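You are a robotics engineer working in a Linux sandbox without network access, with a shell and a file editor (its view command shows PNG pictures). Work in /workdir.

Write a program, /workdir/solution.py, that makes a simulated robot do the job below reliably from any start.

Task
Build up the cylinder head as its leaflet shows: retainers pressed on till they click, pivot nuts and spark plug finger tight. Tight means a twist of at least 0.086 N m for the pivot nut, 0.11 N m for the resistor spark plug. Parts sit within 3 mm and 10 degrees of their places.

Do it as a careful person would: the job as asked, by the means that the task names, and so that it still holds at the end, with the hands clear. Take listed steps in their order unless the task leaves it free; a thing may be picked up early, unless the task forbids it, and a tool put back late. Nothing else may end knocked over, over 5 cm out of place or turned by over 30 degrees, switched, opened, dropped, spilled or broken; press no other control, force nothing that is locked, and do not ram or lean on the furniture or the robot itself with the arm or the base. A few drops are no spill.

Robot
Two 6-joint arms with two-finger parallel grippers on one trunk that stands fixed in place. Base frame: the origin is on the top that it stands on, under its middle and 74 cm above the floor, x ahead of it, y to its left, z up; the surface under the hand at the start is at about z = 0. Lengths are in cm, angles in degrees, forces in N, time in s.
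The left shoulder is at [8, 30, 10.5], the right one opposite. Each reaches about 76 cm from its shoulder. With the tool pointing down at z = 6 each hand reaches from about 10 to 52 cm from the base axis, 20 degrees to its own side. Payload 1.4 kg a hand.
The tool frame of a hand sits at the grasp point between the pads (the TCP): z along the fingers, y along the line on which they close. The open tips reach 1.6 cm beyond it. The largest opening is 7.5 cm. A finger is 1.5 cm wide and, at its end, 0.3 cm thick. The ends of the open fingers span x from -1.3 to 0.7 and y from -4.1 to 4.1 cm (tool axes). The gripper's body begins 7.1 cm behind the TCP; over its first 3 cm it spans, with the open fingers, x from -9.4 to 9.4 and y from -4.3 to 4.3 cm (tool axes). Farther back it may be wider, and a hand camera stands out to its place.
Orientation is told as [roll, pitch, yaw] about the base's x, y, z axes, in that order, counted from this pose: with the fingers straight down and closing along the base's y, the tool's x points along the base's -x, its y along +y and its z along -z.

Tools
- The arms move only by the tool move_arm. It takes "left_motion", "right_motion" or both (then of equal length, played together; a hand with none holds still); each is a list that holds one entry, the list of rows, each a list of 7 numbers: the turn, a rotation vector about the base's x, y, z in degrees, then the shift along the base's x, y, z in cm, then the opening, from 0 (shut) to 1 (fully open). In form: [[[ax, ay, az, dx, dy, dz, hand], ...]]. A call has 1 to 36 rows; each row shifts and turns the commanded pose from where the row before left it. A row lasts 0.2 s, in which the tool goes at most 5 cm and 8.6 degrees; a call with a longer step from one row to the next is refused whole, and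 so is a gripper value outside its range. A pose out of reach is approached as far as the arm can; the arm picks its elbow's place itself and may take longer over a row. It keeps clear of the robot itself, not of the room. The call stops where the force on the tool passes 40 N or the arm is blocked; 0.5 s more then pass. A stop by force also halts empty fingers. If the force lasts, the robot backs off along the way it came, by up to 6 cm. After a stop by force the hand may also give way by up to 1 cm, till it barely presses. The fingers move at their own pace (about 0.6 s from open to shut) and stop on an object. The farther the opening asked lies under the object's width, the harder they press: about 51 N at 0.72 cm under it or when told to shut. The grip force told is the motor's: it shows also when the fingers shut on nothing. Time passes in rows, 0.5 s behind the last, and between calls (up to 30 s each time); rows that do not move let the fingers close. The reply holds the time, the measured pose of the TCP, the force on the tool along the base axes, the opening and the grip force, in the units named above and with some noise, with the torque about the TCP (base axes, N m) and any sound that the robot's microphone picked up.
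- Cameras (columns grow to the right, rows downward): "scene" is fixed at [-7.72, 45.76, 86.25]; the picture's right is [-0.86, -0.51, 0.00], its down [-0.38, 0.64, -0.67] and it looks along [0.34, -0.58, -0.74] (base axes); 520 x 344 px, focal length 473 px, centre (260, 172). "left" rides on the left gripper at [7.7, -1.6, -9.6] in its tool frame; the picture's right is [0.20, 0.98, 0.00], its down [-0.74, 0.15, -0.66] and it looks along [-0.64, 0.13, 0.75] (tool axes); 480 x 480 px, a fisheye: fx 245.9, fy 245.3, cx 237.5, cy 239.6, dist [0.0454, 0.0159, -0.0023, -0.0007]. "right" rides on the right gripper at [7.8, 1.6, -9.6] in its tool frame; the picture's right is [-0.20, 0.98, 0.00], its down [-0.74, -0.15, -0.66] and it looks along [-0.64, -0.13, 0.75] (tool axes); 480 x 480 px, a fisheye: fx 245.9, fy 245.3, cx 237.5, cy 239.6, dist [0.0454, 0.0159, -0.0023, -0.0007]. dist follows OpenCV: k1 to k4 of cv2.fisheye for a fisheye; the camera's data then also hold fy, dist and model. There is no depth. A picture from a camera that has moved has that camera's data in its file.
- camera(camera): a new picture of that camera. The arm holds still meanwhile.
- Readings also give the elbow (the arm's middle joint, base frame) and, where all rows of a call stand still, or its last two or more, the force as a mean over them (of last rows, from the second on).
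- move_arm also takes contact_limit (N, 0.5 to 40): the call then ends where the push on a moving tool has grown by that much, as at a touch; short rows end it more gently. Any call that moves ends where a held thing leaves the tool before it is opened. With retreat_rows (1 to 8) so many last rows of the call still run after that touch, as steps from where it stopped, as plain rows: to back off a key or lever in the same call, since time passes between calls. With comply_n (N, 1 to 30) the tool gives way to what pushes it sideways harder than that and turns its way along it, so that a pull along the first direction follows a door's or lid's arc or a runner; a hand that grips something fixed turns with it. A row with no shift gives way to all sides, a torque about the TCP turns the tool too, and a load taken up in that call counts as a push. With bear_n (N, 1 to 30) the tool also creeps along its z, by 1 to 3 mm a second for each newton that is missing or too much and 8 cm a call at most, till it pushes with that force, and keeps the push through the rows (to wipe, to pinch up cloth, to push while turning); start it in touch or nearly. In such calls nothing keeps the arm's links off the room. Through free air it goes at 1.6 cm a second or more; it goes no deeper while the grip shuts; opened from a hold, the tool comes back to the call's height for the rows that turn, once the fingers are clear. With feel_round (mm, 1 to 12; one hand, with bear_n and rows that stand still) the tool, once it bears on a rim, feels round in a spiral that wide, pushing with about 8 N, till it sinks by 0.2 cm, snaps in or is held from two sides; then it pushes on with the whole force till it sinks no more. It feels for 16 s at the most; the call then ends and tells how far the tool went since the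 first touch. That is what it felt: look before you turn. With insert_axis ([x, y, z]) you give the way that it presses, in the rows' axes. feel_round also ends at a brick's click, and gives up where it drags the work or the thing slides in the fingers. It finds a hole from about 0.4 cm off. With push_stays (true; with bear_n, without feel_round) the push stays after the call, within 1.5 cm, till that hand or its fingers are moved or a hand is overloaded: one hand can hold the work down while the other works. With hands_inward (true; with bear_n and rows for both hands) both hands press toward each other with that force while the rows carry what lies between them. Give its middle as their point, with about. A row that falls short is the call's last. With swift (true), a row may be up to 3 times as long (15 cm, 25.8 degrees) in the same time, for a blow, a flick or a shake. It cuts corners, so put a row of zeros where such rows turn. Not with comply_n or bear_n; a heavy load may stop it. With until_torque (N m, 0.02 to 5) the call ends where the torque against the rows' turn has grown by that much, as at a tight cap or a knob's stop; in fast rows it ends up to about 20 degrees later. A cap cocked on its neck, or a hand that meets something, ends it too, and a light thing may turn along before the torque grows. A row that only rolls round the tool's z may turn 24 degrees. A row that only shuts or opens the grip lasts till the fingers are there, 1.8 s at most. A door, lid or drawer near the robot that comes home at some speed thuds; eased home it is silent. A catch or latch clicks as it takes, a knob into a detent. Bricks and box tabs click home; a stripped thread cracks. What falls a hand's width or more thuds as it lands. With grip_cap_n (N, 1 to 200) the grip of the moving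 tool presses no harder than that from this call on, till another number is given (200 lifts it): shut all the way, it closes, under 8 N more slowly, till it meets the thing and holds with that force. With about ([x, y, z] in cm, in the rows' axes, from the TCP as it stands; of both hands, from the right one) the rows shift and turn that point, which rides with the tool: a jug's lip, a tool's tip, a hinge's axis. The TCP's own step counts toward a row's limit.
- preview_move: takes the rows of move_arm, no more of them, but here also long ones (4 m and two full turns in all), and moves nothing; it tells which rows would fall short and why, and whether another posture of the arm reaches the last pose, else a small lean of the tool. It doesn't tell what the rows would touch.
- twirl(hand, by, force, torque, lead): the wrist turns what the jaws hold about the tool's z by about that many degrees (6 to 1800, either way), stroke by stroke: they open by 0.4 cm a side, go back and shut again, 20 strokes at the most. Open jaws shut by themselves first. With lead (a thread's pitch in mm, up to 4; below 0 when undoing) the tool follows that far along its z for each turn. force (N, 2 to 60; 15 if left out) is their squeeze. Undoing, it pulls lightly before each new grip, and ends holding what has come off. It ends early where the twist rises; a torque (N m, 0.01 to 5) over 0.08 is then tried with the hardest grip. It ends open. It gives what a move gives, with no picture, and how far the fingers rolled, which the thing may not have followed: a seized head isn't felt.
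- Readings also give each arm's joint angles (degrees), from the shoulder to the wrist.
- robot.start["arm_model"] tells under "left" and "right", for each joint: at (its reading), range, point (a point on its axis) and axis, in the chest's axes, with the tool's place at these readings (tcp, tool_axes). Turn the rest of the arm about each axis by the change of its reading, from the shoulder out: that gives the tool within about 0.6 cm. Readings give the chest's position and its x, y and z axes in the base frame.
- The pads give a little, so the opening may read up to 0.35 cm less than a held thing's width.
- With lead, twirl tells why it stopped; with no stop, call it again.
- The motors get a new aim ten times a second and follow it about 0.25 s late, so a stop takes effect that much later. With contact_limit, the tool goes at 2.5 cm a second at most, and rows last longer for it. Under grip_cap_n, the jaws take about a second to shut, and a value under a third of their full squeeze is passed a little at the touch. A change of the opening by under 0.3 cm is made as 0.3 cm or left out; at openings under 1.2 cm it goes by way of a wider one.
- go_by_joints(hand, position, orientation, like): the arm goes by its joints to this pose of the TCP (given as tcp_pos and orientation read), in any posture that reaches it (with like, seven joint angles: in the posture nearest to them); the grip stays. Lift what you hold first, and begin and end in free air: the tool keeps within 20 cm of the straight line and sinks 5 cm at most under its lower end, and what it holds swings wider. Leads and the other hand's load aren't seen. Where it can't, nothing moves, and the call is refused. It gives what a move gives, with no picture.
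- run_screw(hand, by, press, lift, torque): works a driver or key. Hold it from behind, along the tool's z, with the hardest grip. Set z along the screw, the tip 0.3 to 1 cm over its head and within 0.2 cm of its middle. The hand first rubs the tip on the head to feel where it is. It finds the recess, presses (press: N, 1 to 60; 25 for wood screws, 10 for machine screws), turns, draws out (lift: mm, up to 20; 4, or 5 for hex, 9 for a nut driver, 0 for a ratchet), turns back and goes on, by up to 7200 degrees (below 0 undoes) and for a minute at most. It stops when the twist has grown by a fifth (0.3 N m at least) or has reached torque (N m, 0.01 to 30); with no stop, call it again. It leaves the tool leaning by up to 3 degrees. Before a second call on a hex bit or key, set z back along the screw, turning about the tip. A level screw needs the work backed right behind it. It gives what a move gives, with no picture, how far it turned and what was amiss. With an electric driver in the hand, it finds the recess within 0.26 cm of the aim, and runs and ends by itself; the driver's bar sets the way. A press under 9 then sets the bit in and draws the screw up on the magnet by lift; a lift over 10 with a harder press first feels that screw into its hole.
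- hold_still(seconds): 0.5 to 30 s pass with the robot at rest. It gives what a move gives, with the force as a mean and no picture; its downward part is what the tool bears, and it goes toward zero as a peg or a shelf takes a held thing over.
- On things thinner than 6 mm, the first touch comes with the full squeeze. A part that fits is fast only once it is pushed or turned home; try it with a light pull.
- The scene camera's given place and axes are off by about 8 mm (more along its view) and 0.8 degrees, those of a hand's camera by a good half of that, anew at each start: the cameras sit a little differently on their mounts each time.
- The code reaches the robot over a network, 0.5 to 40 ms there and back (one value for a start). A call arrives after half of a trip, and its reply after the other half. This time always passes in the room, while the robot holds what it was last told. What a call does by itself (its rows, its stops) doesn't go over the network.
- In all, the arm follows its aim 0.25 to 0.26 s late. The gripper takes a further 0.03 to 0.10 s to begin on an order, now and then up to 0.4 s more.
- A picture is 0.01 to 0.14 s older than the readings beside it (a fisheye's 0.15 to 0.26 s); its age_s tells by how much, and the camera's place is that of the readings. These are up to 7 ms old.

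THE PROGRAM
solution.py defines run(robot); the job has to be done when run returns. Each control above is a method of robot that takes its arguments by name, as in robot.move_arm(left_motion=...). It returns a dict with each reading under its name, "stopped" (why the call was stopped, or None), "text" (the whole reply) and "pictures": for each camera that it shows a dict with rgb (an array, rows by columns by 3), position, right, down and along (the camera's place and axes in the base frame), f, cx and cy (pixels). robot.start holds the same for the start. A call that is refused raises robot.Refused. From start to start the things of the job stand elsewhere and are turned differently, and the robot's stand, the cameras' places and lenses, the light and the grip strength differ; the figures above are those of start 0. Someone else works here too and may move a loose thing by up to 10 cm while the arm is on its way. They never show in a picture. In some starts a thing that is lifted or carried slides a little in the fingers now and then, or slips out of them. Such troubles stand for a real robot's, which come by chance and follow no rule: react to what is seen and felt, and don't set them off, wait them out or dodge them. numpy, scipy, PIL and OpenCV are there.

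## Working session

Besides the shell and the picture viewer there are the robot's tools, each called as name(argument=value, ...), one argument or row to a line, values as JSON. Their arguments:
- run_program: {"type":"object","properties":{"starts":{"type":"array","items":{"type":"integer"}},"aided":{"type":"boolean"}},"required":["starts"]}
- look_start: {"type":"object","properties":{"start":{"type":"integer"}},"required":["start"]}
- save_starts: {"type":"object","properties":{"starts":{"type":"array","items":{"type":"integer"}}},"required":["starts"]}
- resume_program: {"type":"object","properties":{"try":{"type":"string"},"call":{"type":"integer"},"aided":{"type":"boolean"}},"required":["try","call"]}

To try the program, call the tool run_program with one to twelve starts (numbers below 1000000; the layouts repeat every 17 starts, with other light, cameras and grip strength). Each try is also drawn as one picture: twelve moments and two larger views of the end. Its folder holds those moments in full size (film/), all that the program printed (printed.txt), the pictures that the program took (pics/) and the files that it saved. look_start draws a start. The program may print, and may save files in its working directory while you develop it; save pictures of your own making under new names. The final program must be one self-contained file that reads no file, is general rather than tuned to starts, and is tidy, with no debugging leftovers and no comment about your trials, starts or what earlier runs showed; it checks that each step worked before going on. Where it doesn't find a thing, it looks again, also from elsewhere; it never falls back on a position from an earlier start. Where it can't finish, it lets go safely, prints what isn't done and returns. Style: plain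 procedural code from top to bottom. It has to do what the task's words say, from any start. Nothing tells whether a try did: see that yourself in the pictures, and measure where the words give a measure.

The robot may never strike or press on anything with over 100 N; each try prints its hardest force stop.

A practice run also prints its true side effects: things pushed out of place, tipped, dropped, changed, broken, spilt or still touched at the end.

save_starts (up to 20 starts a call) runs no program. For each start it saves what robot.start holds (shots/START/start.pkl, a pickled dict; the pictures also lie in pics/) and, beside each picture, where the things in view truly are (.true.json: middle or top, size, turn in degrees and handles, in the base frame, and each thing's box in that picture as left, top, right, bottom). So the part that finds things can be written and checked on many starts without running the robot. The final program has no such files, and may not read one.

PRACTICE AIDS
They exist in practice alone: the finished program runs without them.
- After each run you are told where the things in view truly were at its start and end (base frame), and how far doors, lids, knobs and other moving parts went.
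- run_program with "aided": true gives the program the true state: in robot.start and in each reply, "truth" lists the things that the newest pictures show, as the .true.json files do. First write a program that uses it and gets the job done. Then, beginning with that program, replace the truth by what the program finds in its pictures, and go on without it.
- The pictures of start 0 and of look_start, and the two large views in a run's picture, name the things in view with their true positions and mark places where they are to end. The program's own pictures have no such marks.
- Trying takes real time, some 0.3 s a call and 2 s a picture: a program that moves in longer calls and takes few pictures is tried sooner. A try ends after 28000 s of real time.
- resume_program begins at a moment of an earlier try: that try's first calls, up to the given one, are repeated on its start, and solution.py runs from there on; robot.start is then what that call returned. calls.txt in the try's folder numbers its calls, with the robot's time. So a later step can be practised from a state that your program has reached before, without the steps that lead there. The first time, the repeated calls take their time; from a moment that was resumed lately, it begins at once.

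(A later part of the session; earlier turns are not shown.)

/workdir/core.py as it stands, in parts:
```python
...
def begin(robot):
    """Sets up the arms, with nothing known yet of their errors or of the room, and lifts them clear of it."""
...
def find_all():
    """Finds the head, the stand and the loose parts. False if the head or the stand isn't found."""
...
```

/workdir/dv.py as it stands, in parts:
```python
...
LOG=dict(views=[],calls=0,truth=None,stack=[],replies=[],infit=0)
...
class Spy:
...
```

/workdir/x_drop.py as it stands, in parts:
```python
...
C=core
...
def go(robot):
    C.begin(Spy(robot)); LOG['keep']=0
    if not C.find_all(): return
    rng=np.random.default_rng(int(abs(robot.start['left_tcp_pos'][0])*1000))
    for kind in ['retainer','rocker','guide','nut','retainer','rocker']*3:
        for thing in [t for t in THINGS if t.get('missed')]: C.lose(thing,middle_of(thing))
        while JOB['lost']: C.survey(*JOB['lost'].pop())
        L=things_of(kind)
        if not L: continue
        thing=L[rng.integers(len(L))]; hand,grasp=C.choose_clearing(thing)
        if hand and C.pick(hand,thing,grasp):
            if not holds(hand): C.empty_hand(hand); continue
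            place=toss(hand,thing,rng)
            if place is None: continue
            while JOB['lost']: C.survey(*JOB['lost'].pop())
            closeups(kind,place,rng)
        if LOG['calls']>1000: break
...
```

```bash
cd /workdir; python - <<'E'
from ed import *
s=open('x_drop.py').read()
s=s.replace("C.begin(Spy(robot)); LOG['keep']=0\n    if not C.find_all(): return\n","C.begin(Spy(robot))\n    if not C.find_all(): return\n    LOG['keep']=0\n")
open('x_drop.py','w').write(s)
E
./build.sh; sed -n 26,34p x_drop.py; cat src/e_find.py; df -h /workdir | tail -1
```

```text
    say('CLOSE',kind,n,tr(kind,c))
def go(robot):
    C.begin(Spy(robot))
    if not C.find_all(): return
    LOG['keep']=0
    rng=np.random.default_rng(int(abs(robot.start['left_tcp_pos'][0])*1000))
    for kind in ['retainer','rocker','guide','nut','retainer','rocker']*3:
        for thing in [t for t in THINGS if t.get('missed')]: C.lose(thing,middle_of(thing))
        while JOB['lost']: C.survey(*JOB['lost'].pop())


# ---------------------------------------------------------------- finding things

def onto_level(view, pixels, height):
    """Where the lines of sight through pixels meet a level."""
    camera = camera_of(view)
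    rays = to_rays(view, pixels) @ camera[:3, :3].T
    return camera[:3, 3] + rays * ((height - camera[2, 3]) / np.minimum(rays[:, 2:], -1e-3))


def colours_on_table(view, skip=()):
    """Where a picture should show bare table, and how much lighter, redder and yellower than the wood each pixel is."""
    grid = np.stack(np.meshgrid(np.arange(1.5, 480, 4), np.arange(1.5, 480, 4)), axis=-1).reshape(-1, 2)
    places = onto_level(view, grid, 0.5)
    seen = carry(inv(camera_of(view)), places)
    bare = in_picture(view, grid) & (norm(seen, axis=1) < 60) & (places[:, 0] > -4) & (places[:, 0] < 66) & (abs(places[:, 1]) < 57)
    bare[bare] = unhidden(seen[bare], screens_in(view, skip, 0.5))
    bare = bare.reshape(120, 120)
    red, green, blue = cv2.split(np.log(cv2.GaussianBlur(view["image"], (0, 0), 0.8) + 8))
    colours = np.dstack([(red + green + blue) / 3, red - green, green - blue])
    coarse = cv2.resize(colours, (120, 120), interpolation=cv2.INTER_AREA)
    wood = np.median(coarse[bare | ~bare.any()], axis=0)
    for _ in range(3):
        weights = (bare * np.exp(-0.5 * (((coarse - wood) / [0.5, 0.1, 0.08]) ** 2).sum(axis=2)) + 1e-6)[..., None]
        wood = cv2.GaussianBlur(coarse * weights, (0, 0), 8) / cv2.GaussianBlur(weights, (0, 0), 8)[..., None]
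    return bare.repeat(4, axis=0).repeat(4, axis=1), colours - cv2.resize(wood, (480, 480))


def patches(mask, least):
    """The pixels of each connected patch in a mask, the largest first."""
    count, labels, stats, _ = cv2.connectedComponentsWithStats(mask.astype(np.uint8))
    return [np.argwhere(labels == k)[:, ::-1] for k in 1 + np.argsort(-stats[1:, 4]) if stats[k, 4] >= least]


def silhouette(view, form, pose):
    mask, pixels = np.zeros((480, 480), np.uint8), to_pixels(view, carry(pose, form["corners"]))
    for corners in np.split(pixels, form["splits"]):
        cv2.fillConvexPoly(mask, cv2.convexHull((corners * 16).round().astype(np.int32)), 1, cv2.LINE_8, 4)
    return mask > 0


def metal_in(colours, brass):
    """The pixels of brass, or those of steel."""
    light, red, yellow = cv2.split(colours)
    glare = (light > 0.2) & (red < -0.1) & (yellow > red + 0.02)
    mask = (yellow > 0.13) | glare if brass else ((yellow < -0.11) & ~glare) | ((light < -0.9) & (yellow < 0.05))
    return cv2.morphologyEx(mask.astype(np.uint8), cv2.MORPH_CLOSE, np.ones((5, 5))) > 0


def trust_on_table(kind, pose):
    """A part on the table may shift and, unless it is round, turn."""
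    turn = 0.1 if kind in ("spring", "retainer") and abs(pose[2, 2]) > 0.9 else 15
    return trust_in(at(*-carry(pose, [SHAPES[kind]["middle"]])[0]) @ pose, 2, 2, 0.005, 0.1, 0.1, turn)


def covering(view, form, pose, patch):
    """The pose, slid over the table, at which a shape covers a part of a patch best."""
    mask, drawn = np.zeros((480, 480), np.uint8), silhouette(view, form, pose).astype(np.uint8)
    mask[patch[:, 1], patch[:, 0]] = 1
    left, top, width, height = cv2.boundingRect(cv2.dilate(drawn, np.ones((7, 7))))
    if not width:
        return pose
    corner = cv2.minMaxLoc(cv2.matchTemplate(mask, drawn[top:top + height, left:left + width], cv2.TM_CCOEFF))[3]
    camera, middle = camera_of(view), carry(pose, [form["middle"]])
    pixel = to_pixels(view, middle)[0]
    before, after = onto_level(view, [pixel, pixel + corner - [left, top]], carry(camera, middle)[0, 2])
    return inv(camera) @ at(*after - before) @ camera @ pose


def recognise(view, patch, metal, bare, brass, whole):
    """The part that explains a patch of metal best, as a whole or else in part: its merit, kind and pose."""
    camera, screens, found = camera_of(view), screens_in(view, loose_things()), [(0, None, None)]
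    for kind, rest in [(kind, rest) for kind, part in PARTS.items() if part["brass"] == brass
                       for rest in part["rests"][:None if kind in JOB["fallen"] else kind != "rod"]]:
        form, trust = SHAPES[kind], trust_on_table(kind, rest)
        middle = carry(rest, [form["middle"]])[0]
        place = onto_level(view, [patch.mean(axis=0)], middle[2])[0]
        turns = ROUND[:1] if len(PARTS[kind]["turns"]) > 1 and abs(rest[2, 2]) > 0.9 else ROUND
        guesses = inv(camera) @ at(*place[:2]) @ rz(turns) @ at(*-middle[:2]) @ rest
        size = len(patch) / (silhouette(view, form, guesses[0]).sum() + 1)
        if 0.3 < size < 3 if whole else size > 1.25:
            guesses = guesses if whole else [covering(view, form, guess, patch) for guess in guesses]
            pose, score, _ = search(view, form, guesses, trust, screens, 6, count=4, gap=1.5)
            drawn = silhouette(view, form, pose)
            around = cv2.dilate(drawn.astype(np.uint8), np.ones((11, 11))) > 0
            around[patch[:, 1], patch[:, 0]] |= whole
            overlap = (drawn & metal & bare).sum() / (((drawn | metal & around) & bare).sum() + 1)
            found.append(((score + overlap - 0.1 * (not whole)) * (shown_share(view, form, pose, screens) > 0.88), kind, camera @ pose))
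    return max(found, key=lambda result: result[0])


def blueness_in(view):
    """How much bluer than the wood each pixel is."""
    red, _, blue = cv2.split(cv2.GaussianBlur(view["image"], (0, 0), 1) + 10)
    return (np.log(blue / red) - np.median(np.log(blue / red))) * (blue > 25)


def spot_head(view, level):
    """Seeks the head by the rim of its blue plate. Gives its pose in the camera's frame and that pose's weight, or None."""
    camera, form, blue = camera_of(view), SHAPES["head"], blueness_in(view) > level
    rim = rounded(-8.9, 4.8, 6.1, 0.3, 0.8)[[3, 10, 17, 24]]
    rim = np.linspace(rim, np.roll(rim, 1, axis=0), 12).reshape(-1, 3)
    blueness, guesses = cv2.GaussianBlur(blue.astype(np.float32), (0, 0), 2), []
    shifts = at(*np.mgrid[-11:11:0.7, -11:11:0.7].reshape(2, -1))
    places = [onto_level(view, [patch.mean(axis=0)], 0.8)[0] for patch in patches(blue, 150)]
    for place in [place for place in places if norm(place) < 62][:2]:
        for yaw in range(0, 360, 10):
            poses = inv(camera) @ at(*place[:2]) @ shifts @ rz(yaw) @ at(2)
            near = rim[unhidden(carry(poses[len(poses) // 2], rim + [0, 0, 0.3]), [(form, poses[len(poses) // 2], -0.2)])]
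            if len(near):
                pixels = to_pixels(view, carry(poses, near).reshape(-1, 3)).reshape(len(poses), -1, 2)
                scores = cv2.remap(blueness, pixels.astype(np.float32), None, cv2.INTER_LINEAR).sum(axis=1)
                guesses.append((scores.max(), poses[scores.argmax()]))
    guesses = [guess for _, guess in sorted(guesses, key=lambda guess: -guess[0])[:20]]
    if not guesses:
        return None
    screens = screens_in(view, things_of("head"))
    pose, score, told = search(view, form, guesses, within(3, 3, 2, 3, 3, 10), screens, 12, (5, 3, 2, 1, 0.6), 12, 3)
    elsewhere = things_of("head") and norm((camera @ pose - head_pose())[:2, 3]) > 12
    return (pose, told) if score > 0.55 and shown_share(view, form, pose, screens) > 0.7 and not elsewhere else None


def spot_leaflet(view):
    """Seeks the leaflet round the largest white patches. Gives its pose in the camera's frame, or None."""
    white = (blueness_in(view) > 0.42) & (view["image"][..., 0] > np.median(view["image"][..., 0]))
    white = cv2.morphologyEx(white.astype(np.uint8), cv2.MORPH_OPEN, np.ones((5, 5)))
    camera, form = camera_of(view), SHAPES["leaflet"]
    guesses = [inv(camera) @ at(*onto_level(view, [patch.mean(axis=0)], 12)[0, :2]) @ rz(yaw) @ at(x, y)
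               for patch in patches(white, 2000)[:2] for yaw, x, y in product(range(-40, 41, 10), (-3, 2, 7), (-6, 0, 6))]
    if not guesses:
        return None
    screens = screens_in(view, things_of("leaflet"))
    pose, score, _ = search(view, form, guesses, within(9, 9, 2, 2, 2, 10), screens, 30, (8, 5, 3, 2, 1, 0.6), 10, 4)
    return pose if score > 0.65 and shown_share(view, form, pose, screens) > 0.6 else None


def spot_stand(view):
    """Seeks the stand for the rods round each dark patch that may be its spare hole. Gives its score and pose."""
    (bare, colours), camera, screens = colours_on_table(view), camera_of(view), screens_in(view)
    form, guesses = SHAPES["stand"], []
    for patch in patches(bare & (colours[..., 0] < -0.45) & (colours[..., 2] > -0.1), 25)[:8]:
        place = onto_level(view, [patch.mean(axis=0)], 2.6)[0]
        if 0.6 < len(patch) * (norm(place - camera[:3, 3]) / view["f"]) ** 2 < 2.5:
            guesses += list(inv(camera) @ at(*place[:2]) @ rz(np.arange(0, 360, 6)) @ at(0, 6.6))
    guesses = [guess for guess in guesses if shown_share(view, form, guess, screens) > 0.8]
    if not guesses:
        return 0.0, None
    pose, score, _ = search(view, form, guesses, within(1, 1, 0.02, 0.1, 0.1, 5), screens, 1.5)
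    return score, camera @ pose


def see_in_stand(view, rod, reach):
    """Corrects the poses of the stand and of a rod in it. Gives the share of the rod's edges that were found."""
    camera, stand = camera_of(view), things_of("stand")[0]
    pose, score, _ = search(view, stand["shape"], [inv(camera) @ stand["pose"]], trust_on_table("stand", stand["pose"]),
                            screens_in(view, [stand]), reach)
    if score > 0.4:
        for thing in [stand, *[thing for thing in THINGS if "hole" in thing]][::-1]:
            thing["pose"] = camera @ pose @ inv(stand["pose"]) @ thing["pose"]
    upright = inv(camera) @ stand["pose"] @ at(0, rod["hole"], 0.4)
    pose, score, _ = search(view, rod["shape"], [upright], within(0.03, 0.03, 0.005, 1.5, 1.5, 0.1), screens_in(view, [rod]), 0,
                            (8, 5, 3, 2, 1, 0.6))
    rod["pose"] = camera @ pose
    return score


def sharpness(view, points):
    """How well a view shows each point on the table, from 0 (hidden or far) to 1."""
    camera = camera_of(view)
    seen = carry(inv(camera), points)
    distance = norm(seen, axis=1)
    merit = ((42 - distance) / 18).clip(0, 1) * (((camera[2, 3] - points[:, 2]) / distance - 0.5) / 0.25).clip(0, 1)
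    merit *= in_picture(view, (to_pixels(view, seen) - 240) * 1.12 + 240)
    merit[merit > 0] *= unhidden(seen[merit > 0], screens_in(view, loose_things(), 1.0))
    return merit


def note_part(merit, kind, pose):
    """Lists a part that was seen, unless a likelier one is listed in its place."""
    middle = carry(pose, [SHAPES[kind]["middle"]])
    rivals = [thing for thing in loose_things() if norm((middle_of(thing) - middle[0])[:2]) < 1.9
              or distances_to(SHAPES[kind], carry(inv(pose), [middle_of(thing)]))[0] < 0
              or distances_to(thing["shape"], carry(inv(place_of(thing)), middle))[0] < 0]
    if all(merit > thing["merit"] for thing in rivals):
        THINGS[:] = things_but(rivals)
        add_thing(kind, pose=pose, merit=merit)


def scan(view):
    """Brings the list of loose parts up to date by a view. Gives the places of all the metal that it shows."""
    (bare, colours), camera, places = colours_on_table(view, loose_things()), camera_of(view), [np.full(3, 999.0)]
    for brass in (True, False):
        metal = metal_in(colours, brass)
        queue = patches(metal & bare, 12)
        for patch in queue:
            place = onto_level(view, [patch.mean(axis=0)], 0.8)[0]
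            distance = norm(place - camera[:3, 3])
            if not 0.6 < len(patch) * (distance / view["f"]) ** 2 < 60:
                continue
            places.append(place)
            for whole in (True, False) if distance < 34 and camera[2, 3] - 0.8 > 0.65 * distance else ():
                merit, kind, pose = recognise(view, patch, metal, bare, brass, whole)
                if merit > 1.3:
                    note_part(merit, kind, pose)
                    drawn = cv2.dilate(silhouette(view, SHAPES[kind], inv(camera) @ pose).astype(np.uint8), np.ones((7, 7)))
                    left = patch[drawn[patch[:, 1], patch[:, 0]] == 0]
                    queue += [left] * (0.2 < len(left) / len(patch) < 0.9)
                    break
    for thing in loose_things():
        middle = middle_of(thing) * [1, 1, 0] + [0, 0, 0.8]
        if norm(places - middle, axis=1).min() > 3.5 and sharpness(view, middle[None])[0] > 0.4:
            forget(thing)
    for y in set(ROD_HOLES) - {thing.get("hole") for thing in THINGS} if "rod" in JOB["fallen"] else ():
        rod = add_thing("rod", pose=things_of("stand")[0]["pose"] @ at(0, y, 0.4), hole=y)
        in_sight = shown_share(view, rod["shape"], inv(camera) @ rod["pose"], screens_in(view, [rod])) > 0.65
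        if not (in_sight and norm(middle_of(rod) - camera[:3, 3]) < 30 and see_in_stand(view, rod, 8) > 0.6):
            forget(rod)
    return places
/dev/vda        252G   12G   70G  15% /
```

run_program(
  starts=[69,70,72,73,74,75],
  aided=true,
)

```text
start 69: the program ran to its end; ended at 2192 s after 788 calls; force stops 0; side effects: none; picture: runs/040_start69/film.png
truly, at the start (base frame, cm): push rod guide middle [26.9, 3.1, 0.8], turned 12.0 degrees; valve spring middle [38.3, 35.2, 1.5], turned 62.0 degrees; push rod middle [41.1, 0.3, 6.1], turned -90.0 degrees; rocker arm middle [27.1, -20.9, 0.9], turned -8.0 degrees; valve spring middle [21.6, 8.5, 1.5], turned 169.0 degrees; push rod middle [41.1, -4.1, 6.1], turned -90.0 degrees; rocker arm middle [49.3, -2.1, 0.9], turned 144.0 degrees; spring retainer middle [39.2, 30.5, 0.5], turned -66.0 degrees; pivot nut middle [46.9, -9.3, 0.8], turned 4.0 degrees; spring retainer middle [47.7, 10.2, 0.5], turned -22.0 degrees; pivot nut middle [36.6, -21.7, 0.8], turned -42.0 degrees; resistor spark plug middle [48.8, 18.3, 0.9], turned -171.0 degrees; cylinder head leaflet middle [65.0, 20.7, 13.3], turned -90.0 degrees
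truly, at the end (base frame, cm): 
END calls 788 pics 259 t 2192.4 cpu 368

start 70: the program ran to its end; ended at 1256 s after 534 calls; force stops 0; side effects: none; picture: runs/040_start70/film.png
truly, at the start (base frame, cm): push rod guide middle [19.4, 1.0, 0.8], turned -97.0 degrees; valve spring middle [41.3, 31.9, 1.5], turned -130.0 degrees; push rod middle [41.1, -9.7, 6.1], turned -90.0 degrees; rocker arm middle [54.4, -15.9, 0.9], turned -11.0 degrees; valve spring middle [47.4, 3.1, 1.5], turned -11.0 degrees; push rod middle [41.1, -14.1, 6.1], turned -90.0 degrees; rocker arm middle [22.3, 16.6, 0.9], turned -42.0 degrees; spring retainer middle [34.7, 20.8, 0.5], turned -170.0 degrees; pivot nut middle [36.6, -4.4, 0.8], turned 9.0 degrees; spring retainer middle [41.1, 18.3, 0.5], turned 123.0 degrees; pivot nut middle [49.6, -4.2, 0.8], turned 124.0 degrees; resistor spark plug middle [24.2, -3.5, 0.9], turned 33.0 degrees; cylinder head leaflet middle [65.4, 13.9, 13.3], turned -82.0 degrees
truly, at the end (base frame, cm): push rod guide middle [22.0, 17.5, 0.8], turned -52.0 degrees; valve spring middle [41.3, 31.9, 1.5], turned -130.0 degrees; push rod middle [41.1, -9.7, 6.1], turned -90.0 degrees; rocker arm middle [31.2, -14.3, 0.9], turned 137.0 degrees; valve spring middle [47.4, 3.1, 1.5], turned -11.0 degrees; push rod middle [41.1, -14.1, 6.1], turned -90.0 degrees; rocker arm middle [26.7, -32.8, 0.9], turned -173.0 degrees; spring retainer middle [30.0, 14.6, 0.5], turned 131.0 degrees; pivot nut middle [38.7, -35.2, 1.2], turned 111.0 degrees; spring retainer middle [38.5, 21.5, 0.5], turned -52.0 degrees; pivot nut middle [33.6, -25.8, 0.8], turned -69.0 degrees; resistor spark plug middle [24.2, -3.5, 0.9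], turned 33.0 degrees; cylinder head leaflet middle [65.4, 13.9, 13.3], turned -82.0 degrees
END calls 534 pics 170 t 1255.5 cpu 112

start 72: the program ran to its end; ended at 2081 s after 797 calls; force stops 0; side effects: none; picture: runs/040_start72/film.png
truly, at the start (base frame, cm): push rod guide middle [48.0, 3.0, 0.8], turned 86.0 degrees; valve spring middle [38.9, 6.6, 1.5], turned 72.0 degrees; push rod middle [41.1, -19.7, 6.1], turned -90.0 degrees; rocker arm middle [26.3, 9.9, 0.9], turned -66.0 degrees; valve spring middle [32.6, 25.9, 1.5], turned 100.0 degrees; push rod middle [41.1, -24.1, 6.1], turned -90.0 degrees; rocker arm middle [46.5, -9.3, 0.9], turned 110.0 degrees; spring retainer middle [40.4, 14.7, 0.5], turned 40.0 degrees; pivot nut middle [46.6, -30.5, 0.8], turned 166.0 degrees; spring retainer middle [20.2, -16.2, 0.5], turned -61.0 degrees; pivot nut middle [36.6, -33.5, 0.8], turned -53.0 degrees; resistor spark plug middle [20.4, -1.6, 0.9], turned -104.0 degrees; cylinder head leaflet middle [64.4, -3.2, 13.3], turned -98.0 degrees
truly, at the end (base frame, cm): push rod guide middle [40.4, 36.3, 0.8], turned 86.0 degrees; valve spring middle [38.9, 6.6, 1.5], turned 72.0 degrees; push rod middle [41.1, -19.7, 6.1], turned -90.0 degrees; rocker arm middle [24.0, 18.4, 1.0], turned -59.0 degrees; valve spring middle [32.6, 25.9, 1.5], turned 100.0 degrees; rocker arm middle [25.1, -40.3, 0.9], turned 2.0 degrees; spring retainer middle [25.2, -33.9, 0.5], turned -174.0 degrees; pivot nut middle [33.0, -36.1, 0.8], turned -47.0 degrees; resistor spark plug middle [20.4, -1.6, 0.9], turned -104.0 degrees
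END calls 797 pics 269 t 2080.6 cpu 284

start 73: the program ran to its end; ended at 1372 s after 566 calls; force stops 0; side effects: ch rod0 is still touched; picture: runs/040_start73/film.png
truly, at the start (base frame, cm): push rod guide middle [24.6, 13.5, 0.8], turned 97.0 degrees; valve spring middle [39.0, 12.8, 1.5], turned -55.0 degrees; push rod middle [41.1, -19.7, 6.1], turned -90.0 degrees; rocker arm middle [17.5, -7.3, 0.9], turned -49.0 degrees; valve spring middle [37.2, 20.4, 1.5], turned -139.0 degrees; push rod middle [41.1, -24.1, 6.1], turned -90.0 degrees; rocker arm middle [32.2, -32.3, 0.9], turned 48.0 degrees; spring retainer middle [43.6, 8.5, 0.5], turned 4.0 degrees; pivot nut middle [20.0, -15.5, 0.8], turned -48.0 degrees; spring retainer middle [34.0, 7.5, 0.5], turned -36.0 degrees; pivot nut middle [30.8, -25.6, 0.8], turned -64.0 degrees; resistor spark plug middle [26.6, -15.9, 0.9], turned -28.0 degrees; cylinder head leaflet middle [60.4, -11.3, 13.3], turned -88.0 degrees
truly, at the end (base frame, cm): push rod guide middle [24.2, 3.9, 0.7], turned 169.0 degrees; valve spring middle [39.0, 12.8, 1.5], turned -55.0 degrees; push rod middle [41.2, -19.4, 6.1], turned -97.0 degrees; rocker arm middle [27.1, 16.8, 0.9], turned -104.0 degrees; valve spring middle [37.2, 20.4, 1.5], turned -139.0 degrees; push rod middle [41.1, -24.1, 6.1], turned -90.0 degrees; rocker arm middle [32.3, -15.4, 1.0], turned -125.0 degrees; spring retainer middle [43.9, 27.5, 0.5], turned -108.0 degrees; pivot nut middle [20.0, -15.5, 0.8], turned -48.0 degrees; spring retainer middle [27.7, 30.1, 0.5], turned 78.0 degrees; pivot nut middle [30.4, -32.2, 1.2], turned 1.0 degrees; resistor spark plug middle [22.0, -18.3, 0.9], turned -33.0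 degrees; cylinder head leaflet middle [60.4, -11.3, 13.3], turned -88.0 degrees
END calls 566 pics 176 t 1371.8 cpu 127

start 74: the program ran to its end; ended at 1400 s after 564 calls; force stops 0; side effects: none; picture: runs/040_start74/film.png
truly, at the start (base frame, cm): push rod guide middle [42.0, 20.2, 0.8], turned -83.0 degrees; valve spring middle [14.2, 9.7, 1.5], turned -136.0 degrees; push rod middle [41.1, -9.7, 6.1], turned -90.0 degrees; rocker arm middle [24.7, -1.6, 0.9], turned -145.0 degrees; valve spring middle [36.4, 22.0, 1.5], turned -64.0 degrees; push rod middle [41.1, -14.1, 6.1], turned -90.0 degrees; rocker arm middle [26.6, -24.7, 0.9], turned -93.0 degrees; spring retainer middle [23.7, 8.0, 0.5], turned 114.0 degrees; pivot nut middle [33.2, -12.9, 0.8], turned -126.0 degrees; spring retainer middle [46.9, 4.8, 0.5], turned 124.0 degrees; pivot nut middle [25.3, -36.3, 0.8], turned 99.0 degrees; resistor spark plug middle [31.6, -21.2, 0.9], turned -116.0 degrees; cylinder head leaflet middle [65.2, 4.4, 13.3], turned -85.0 degrees
truly, at the end (base frame, cm): 
END calls 564 pics 179 t 1399.9 cpu 157

start 75: the program ran to its end; ended at 1228 s after 542 calls; force stops 0; side effects: none; picture: runs/040_start75/film.png
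truly, at the start (base frame, cm): push rod guide middle [47.7, 14.3, 0.8], turned -99.0 degrees; valve spring middle [38.3, 41.2, 1.5], turned -158.0 degrees; push rod middle [41.1, 0.3, 6.1], turned -90.0 degrees; rocker arm middle [13.1, -18.8, 0.9], turned 112.0 degrees; valve spring middle [19.7, 15.6, 1.5], turned -162.0 degrees; push rod middle [41.1, -4.1, 6.1], turned -90.0 degrees; rocker arm middle [16.2, 2.5, 0.9], turned 36.0 degrees; spring retainer middle [23.4, 8.9, 0.5], turned -45.0 degrees; pivot nut middle [22.4, -10.6, 0.8], turned 147.0 degrees; spring retainer middle [42.2, 27.8, 0.5], turned -21.0 degrees; pivot nut middle [25.4, 1.4, 0.8], turned 164.0 degrees; resistor spark plug middle [46.3, 1.1, 0.9], turned -116.0 degrees; cylinder head leaflet middle [65.2, 14.1, 13.3], turned -100.0 degrees
truly, at the end (base frame, cm): 
END calls 542 pics 166 t 1227.5 cpu 86
```

```bash
cd /workdir; for s in 69 70 72 73 74 75; do echo == $s; grep -E "CLOSE|Traceback|Error" runs/040_start$s/log.txt | cut -c1-120; done
```

```text
== 69
[128] CLOSE rocker 5 T[27.1, -20.9, 0.9] y-8.0 t0 z[0.0, 1.7]
[155] CLOSE guide 5 T[26.9, 3.1, 0.8] y12.0 t0 z[0.0, 1.7]
[186] CLOSE nut 5 T[36.6, -21.7, 0.8] y-42.0 t90 z[0.0, 1.5]
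[241] CLOSE rocker 5 T[27.1, -20.9, 0.9] y-8.0 t0 z[0.0, 1.7]
[407] CLOSE rocker 5 T[27.1, -20.9, 0.9] y-8.0 t0 z[0.0, 1.7]
[459] CLOSE nut 5 T[36.6, -21.7, 0.8] y-42.0 t90 z[0.0, 1.5]
[491] CLOSE retainer 5 T[29.6, 34.1, 0.5] y40.0 t0 z[0.0, 0.9]
[529] CLOSE rocker 5 T[45.7, -31.9, 0.9] y-99.0 t0 z[0.0, 1.7]
[562] CLOSE retainer 5 T[28.5, -27.6, 0.5] y100.0 t180 z[0.0, 0.9]
[599] CLOSE rocker 5 T[37.7, -15.7, 0.9] y-13.0 t0 z[0.0, 1.7]
[763] CLOSE nut 5 T[30.2, 2.8, 0.8] y-152.0 t90 z[0.0, 1.5]
== 70
[97] CLOSE retainer 5 T[35.0, 33.2, 0.5] y-31.0 t0 z[0.0, 0.9]
[130] CLOSE rocker 5 T[26.7, -32.8, 0.9] y-173.0 t180 z[0.0, 1.7]
[168] CLOSE guide 5 T[22.0, 17.5, 0.8] y-52.0 t0 z[0.0, 1.7]
[201] CLOSE nut 5 T[34.0, -27.4, 0.8] y-141.0 t90 z[0.0, 1.5]
[229] CLOSE retainer 5 T[38.5, 21.5, 0.5] y-52.0 t180 z[0.0, 0.9]
[261] CLOSE rocker 5 T[32.7, -10.3, 0.9] y-143.0 t180 z[0.0, 1.7]
[288] CLOSE retainer 5 T[30.0, 26.9, 0.5] y-2.0 t0 z[0.0, 0.9]
[332] CLOSE nut 5 T[38.7, -35.2, 1.2] y111.0 t180 z[0.0, 2.3]
[366] CLOSE retainer 5 T[30.0, 14.6, 0.5] y131.0 t0 z[0.0, 0.9]
[401] CLOSE rocker 5 T[23.3, 26.7, 0.9] y-3.0 t180 z[0.0, 1.7]
[455] CLOSE rocker 5 T[26.7, -32.8, 0.9] y-173.0 t180 z[0.0, 1.7]
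[496] CLOSE nut 5 T[33.6, -25.8, 0.8] y-69.0 t90 z[-0.4, 1.9]
[534] CLOSE rocker 5 T[31.2, -14.3, 0.9] y137.0 t0 z[0.0, 1.7]
== 72
[75] CLOSE retainer 5 T[29.8, -22.0, 0.5] y-14.0 t0 z[0.0, 0.9]
[220] CLOSE rocker 5 T[28.7, -23.3, 0.9] y-31.0 t180 z[0.0, 1.7]
[256] CLOSE guide 5 T[52.5, 7.9, 0.8] y51.0 t0 z[0.0, 1.7]
[284] CLOSE nut 5 T[33.5, -32.3, 0.8] y131.0 t90 z[-0.4, 1.9]
[377] CLOSE rocker 5 T[47.5, 31.8, 0.9] y-80.0 t0 z[0.0, 1.7]
[431] CLOSE retainer 5 T[16.4, 5.8, 0.5] y-80.0 t0 z[0.0, 0.9]
[474] CLOSE rocker 5 T[24.0, 18.4, 1.0] y-59.0 t54 z[-0.2, 2.3]
[504] CLOSE guide 5 T[26.3, 12.2, 2.0] y46.0 t90 z[0.0, 4.0]
[539] CLOSE nut 5 T[19.7, -15.2, 0.8] y8.0 t90 z[0.0, 1.5]
[622] CLOSE retainer 5 T[36.5, 12.8, 0.5] y116.0 t0 z[0.0, 0.9]
[680] CLOSE retainer 5 T[25.2, -33.9, 0.5] y-174.0 t0 z[0.0, 0.9]
[747] CLOSE guide 5 T[40.4, 36.3, 0.8] y86.0 t180 z[0.0, 1.7]
[777] CLOSE nut 5 T[33.0, -36.1, 0.8] y-47.0 t90 z[-0.4, 1.9]
== 73
[78] CLOSE retainer 5 T[37.5, 35.0, 0.5] y165.0 t180 z[0.0, 0.9]
[123] CLOSE rocker 5 T[17.7, 17.9, 1.0] y-117.0 t75 z[-0.1, 2.2]
[156] CLOSE guide 5 T[24.3, 3.7, 0.8] y172.0 t180 z[0.0, 1.7]
[186] CLOSE nut 5 T[31.5, 28.1, 0.8] y127.0 t90 z[0.0, 1.5]
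[218] CLOSE retainer 5 T[27.6, 13.8, 0.5] y-91.0 t0 z[0.0, 0.9]
[242] CLOSE rocker 1 T[17.1, 23.6, 0.9] y102.0 t180 z[0.0, 1.7]
[269] CLOSE retainer 5 T[27.6, 13.8, 0.5] y-91.0 t0 z[0.0, 0.9]
[309] CLOSE rocker 5 T[26.8, 32.3, 0.9] y67.0 t180 z[0.0, 1.7]
[353] CLOSE nut 5 T[23.6, 20.0, 0.8] y44.0 t90 z[-0.4, 1.9]
[407] CLOSE retainer 5 T[43.9, 27.5, 0.5] y-108.0 t0 z[0.0, 0.9]
[441] CLOSE rocker 5 T[32.3, -15.4, 1.0] y-125.0 t90 z[0.0, 1.9]
[477] CLOSE rocker 5 T[27.1, 16.8, 0.9] y-104.0 t0 z[0.0, 1.7]
[522] CLOSE nut 5 T[30.4, -32.2, 1.2] y1.0 t0 z[0.0, 2.3]
[556] CLOSE retainer 5 T[27.7, 30.1, 0.5] y78.0 t180 z[0.0, 0.9]
== 74
[76] CLOSE retainer 5 T[40.1, 37.0, 0.5] y-62.0 t0 z[0.0, 0.9]
[100] CLOSE rocker 0 T[15.8, 36.5, 1.0] y143.0 t90 z[0.0, 1.9]
[139] CLOSE guide 5 T[22.4, 20.2, 0.8] y-86.0 t0 z[0.0, 1.7]
[174] CLOSE nut 5 T[25.6, -35.4, 0.8] y79.0 t90 z[-0.4, 1.9]
[207] CLOSE retainer 5 T[41.3, 29.8, 0.5] y-57.0 t0 z[0.0, 0.9]
[290] CLOSE rocker 5 T[21.4, -18.3, 0.9] y172.0 t0 z[0.0, 1.7]
[327] CLOSE rocker 0 T[15.8, 36.5, 1.0] y143.0 t90 z[0.0, 1.9]
[355] CLOSE guide 5 T[22.4, 20.2, 0.8] y-86.0 t0 z[0.0, 1.7]
[386] CLOSE nut 5 T[33.2, -12.9, 0.8] y-126.0 t90 z[0.0, 1.5]
[422] CLOSE rocker 0 T[15.8, 36.5, 1.0] y143.0 t90 z[0.0, 1.9]
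[451] CLOSE retainer 5 T[40.1, 37.0, 0.5] y-62.0 t0 z[0.0, 0.9]
[508] CLOSE rocker 0 T[15.8, 36.5, 1.0] y143.0 t90 z[0.0, 1.9]
[545] CLOSE nut 5 T[25.6, -35.4, 0.8] y79.0 t90 z[-0.4, 1.9]
== 75
[81] CLOSE retainer 5 T[30.8, -28.3, 0.5] y52.0 t180 z[0.0, 0.9]
[114] CLOSE rocker 5 T[38.7, 28.0, 0.9] y-3.0 t0 z[0.0, 1.7]
[145] CLOSE guide 5 T[35.3, -5.0, 2.0] y-174.0 t90 z[0.0, 4.0]
[173] CLOSE nut 5 T[17.6, -18.6, 0.8] y-142.0 t90 z[0.0, 1.5]
[205] CLOSE retainer 5 T[22.3, -28.9, 0.5] y88.0 t180 z[0.0, 0.9]
[237] CLOSE rocker 5 T[41.2, 33.4, 1.0] y34.0 t90 z[0.0, 1.9]
[273] CLOSE retainer 5 T[31.9, -21.9, 1.0] y11.0 t90 z[-0.4, 2.5]
[304] CLOSE rocker 5 T[36.8, 34.7, 0.9] y53.0 t0 z[0.0, 1.7]
[340] CLOSE nut 5 T[27.9, -12.9, 0.8] y-122.0 t90 z[0.0, 1.5]
[366] CLOSE retainer 5 T[20.1, -1.4, 0.5] y154.0 t0 z[0.0, 0.9]
[399] CLOSE rocker 5 T[19.6, -14.8, 0.9] y-42.0 t0 z[0.0, 1.7]
[454] CLOSE rocker 5 T[36.8, 34.7, 0.9] y53.0 t0 z[0.0, 1.7]
[489] CLOSE nut 5 T[25.4, 1.4, 0.8] y164.0 t90 z[0.0, 1.5]
[542] CLOSE rocker 5 T[19.6, -14.8, 0.9] y-42.0 t0 z[0.0, 1.7]
```

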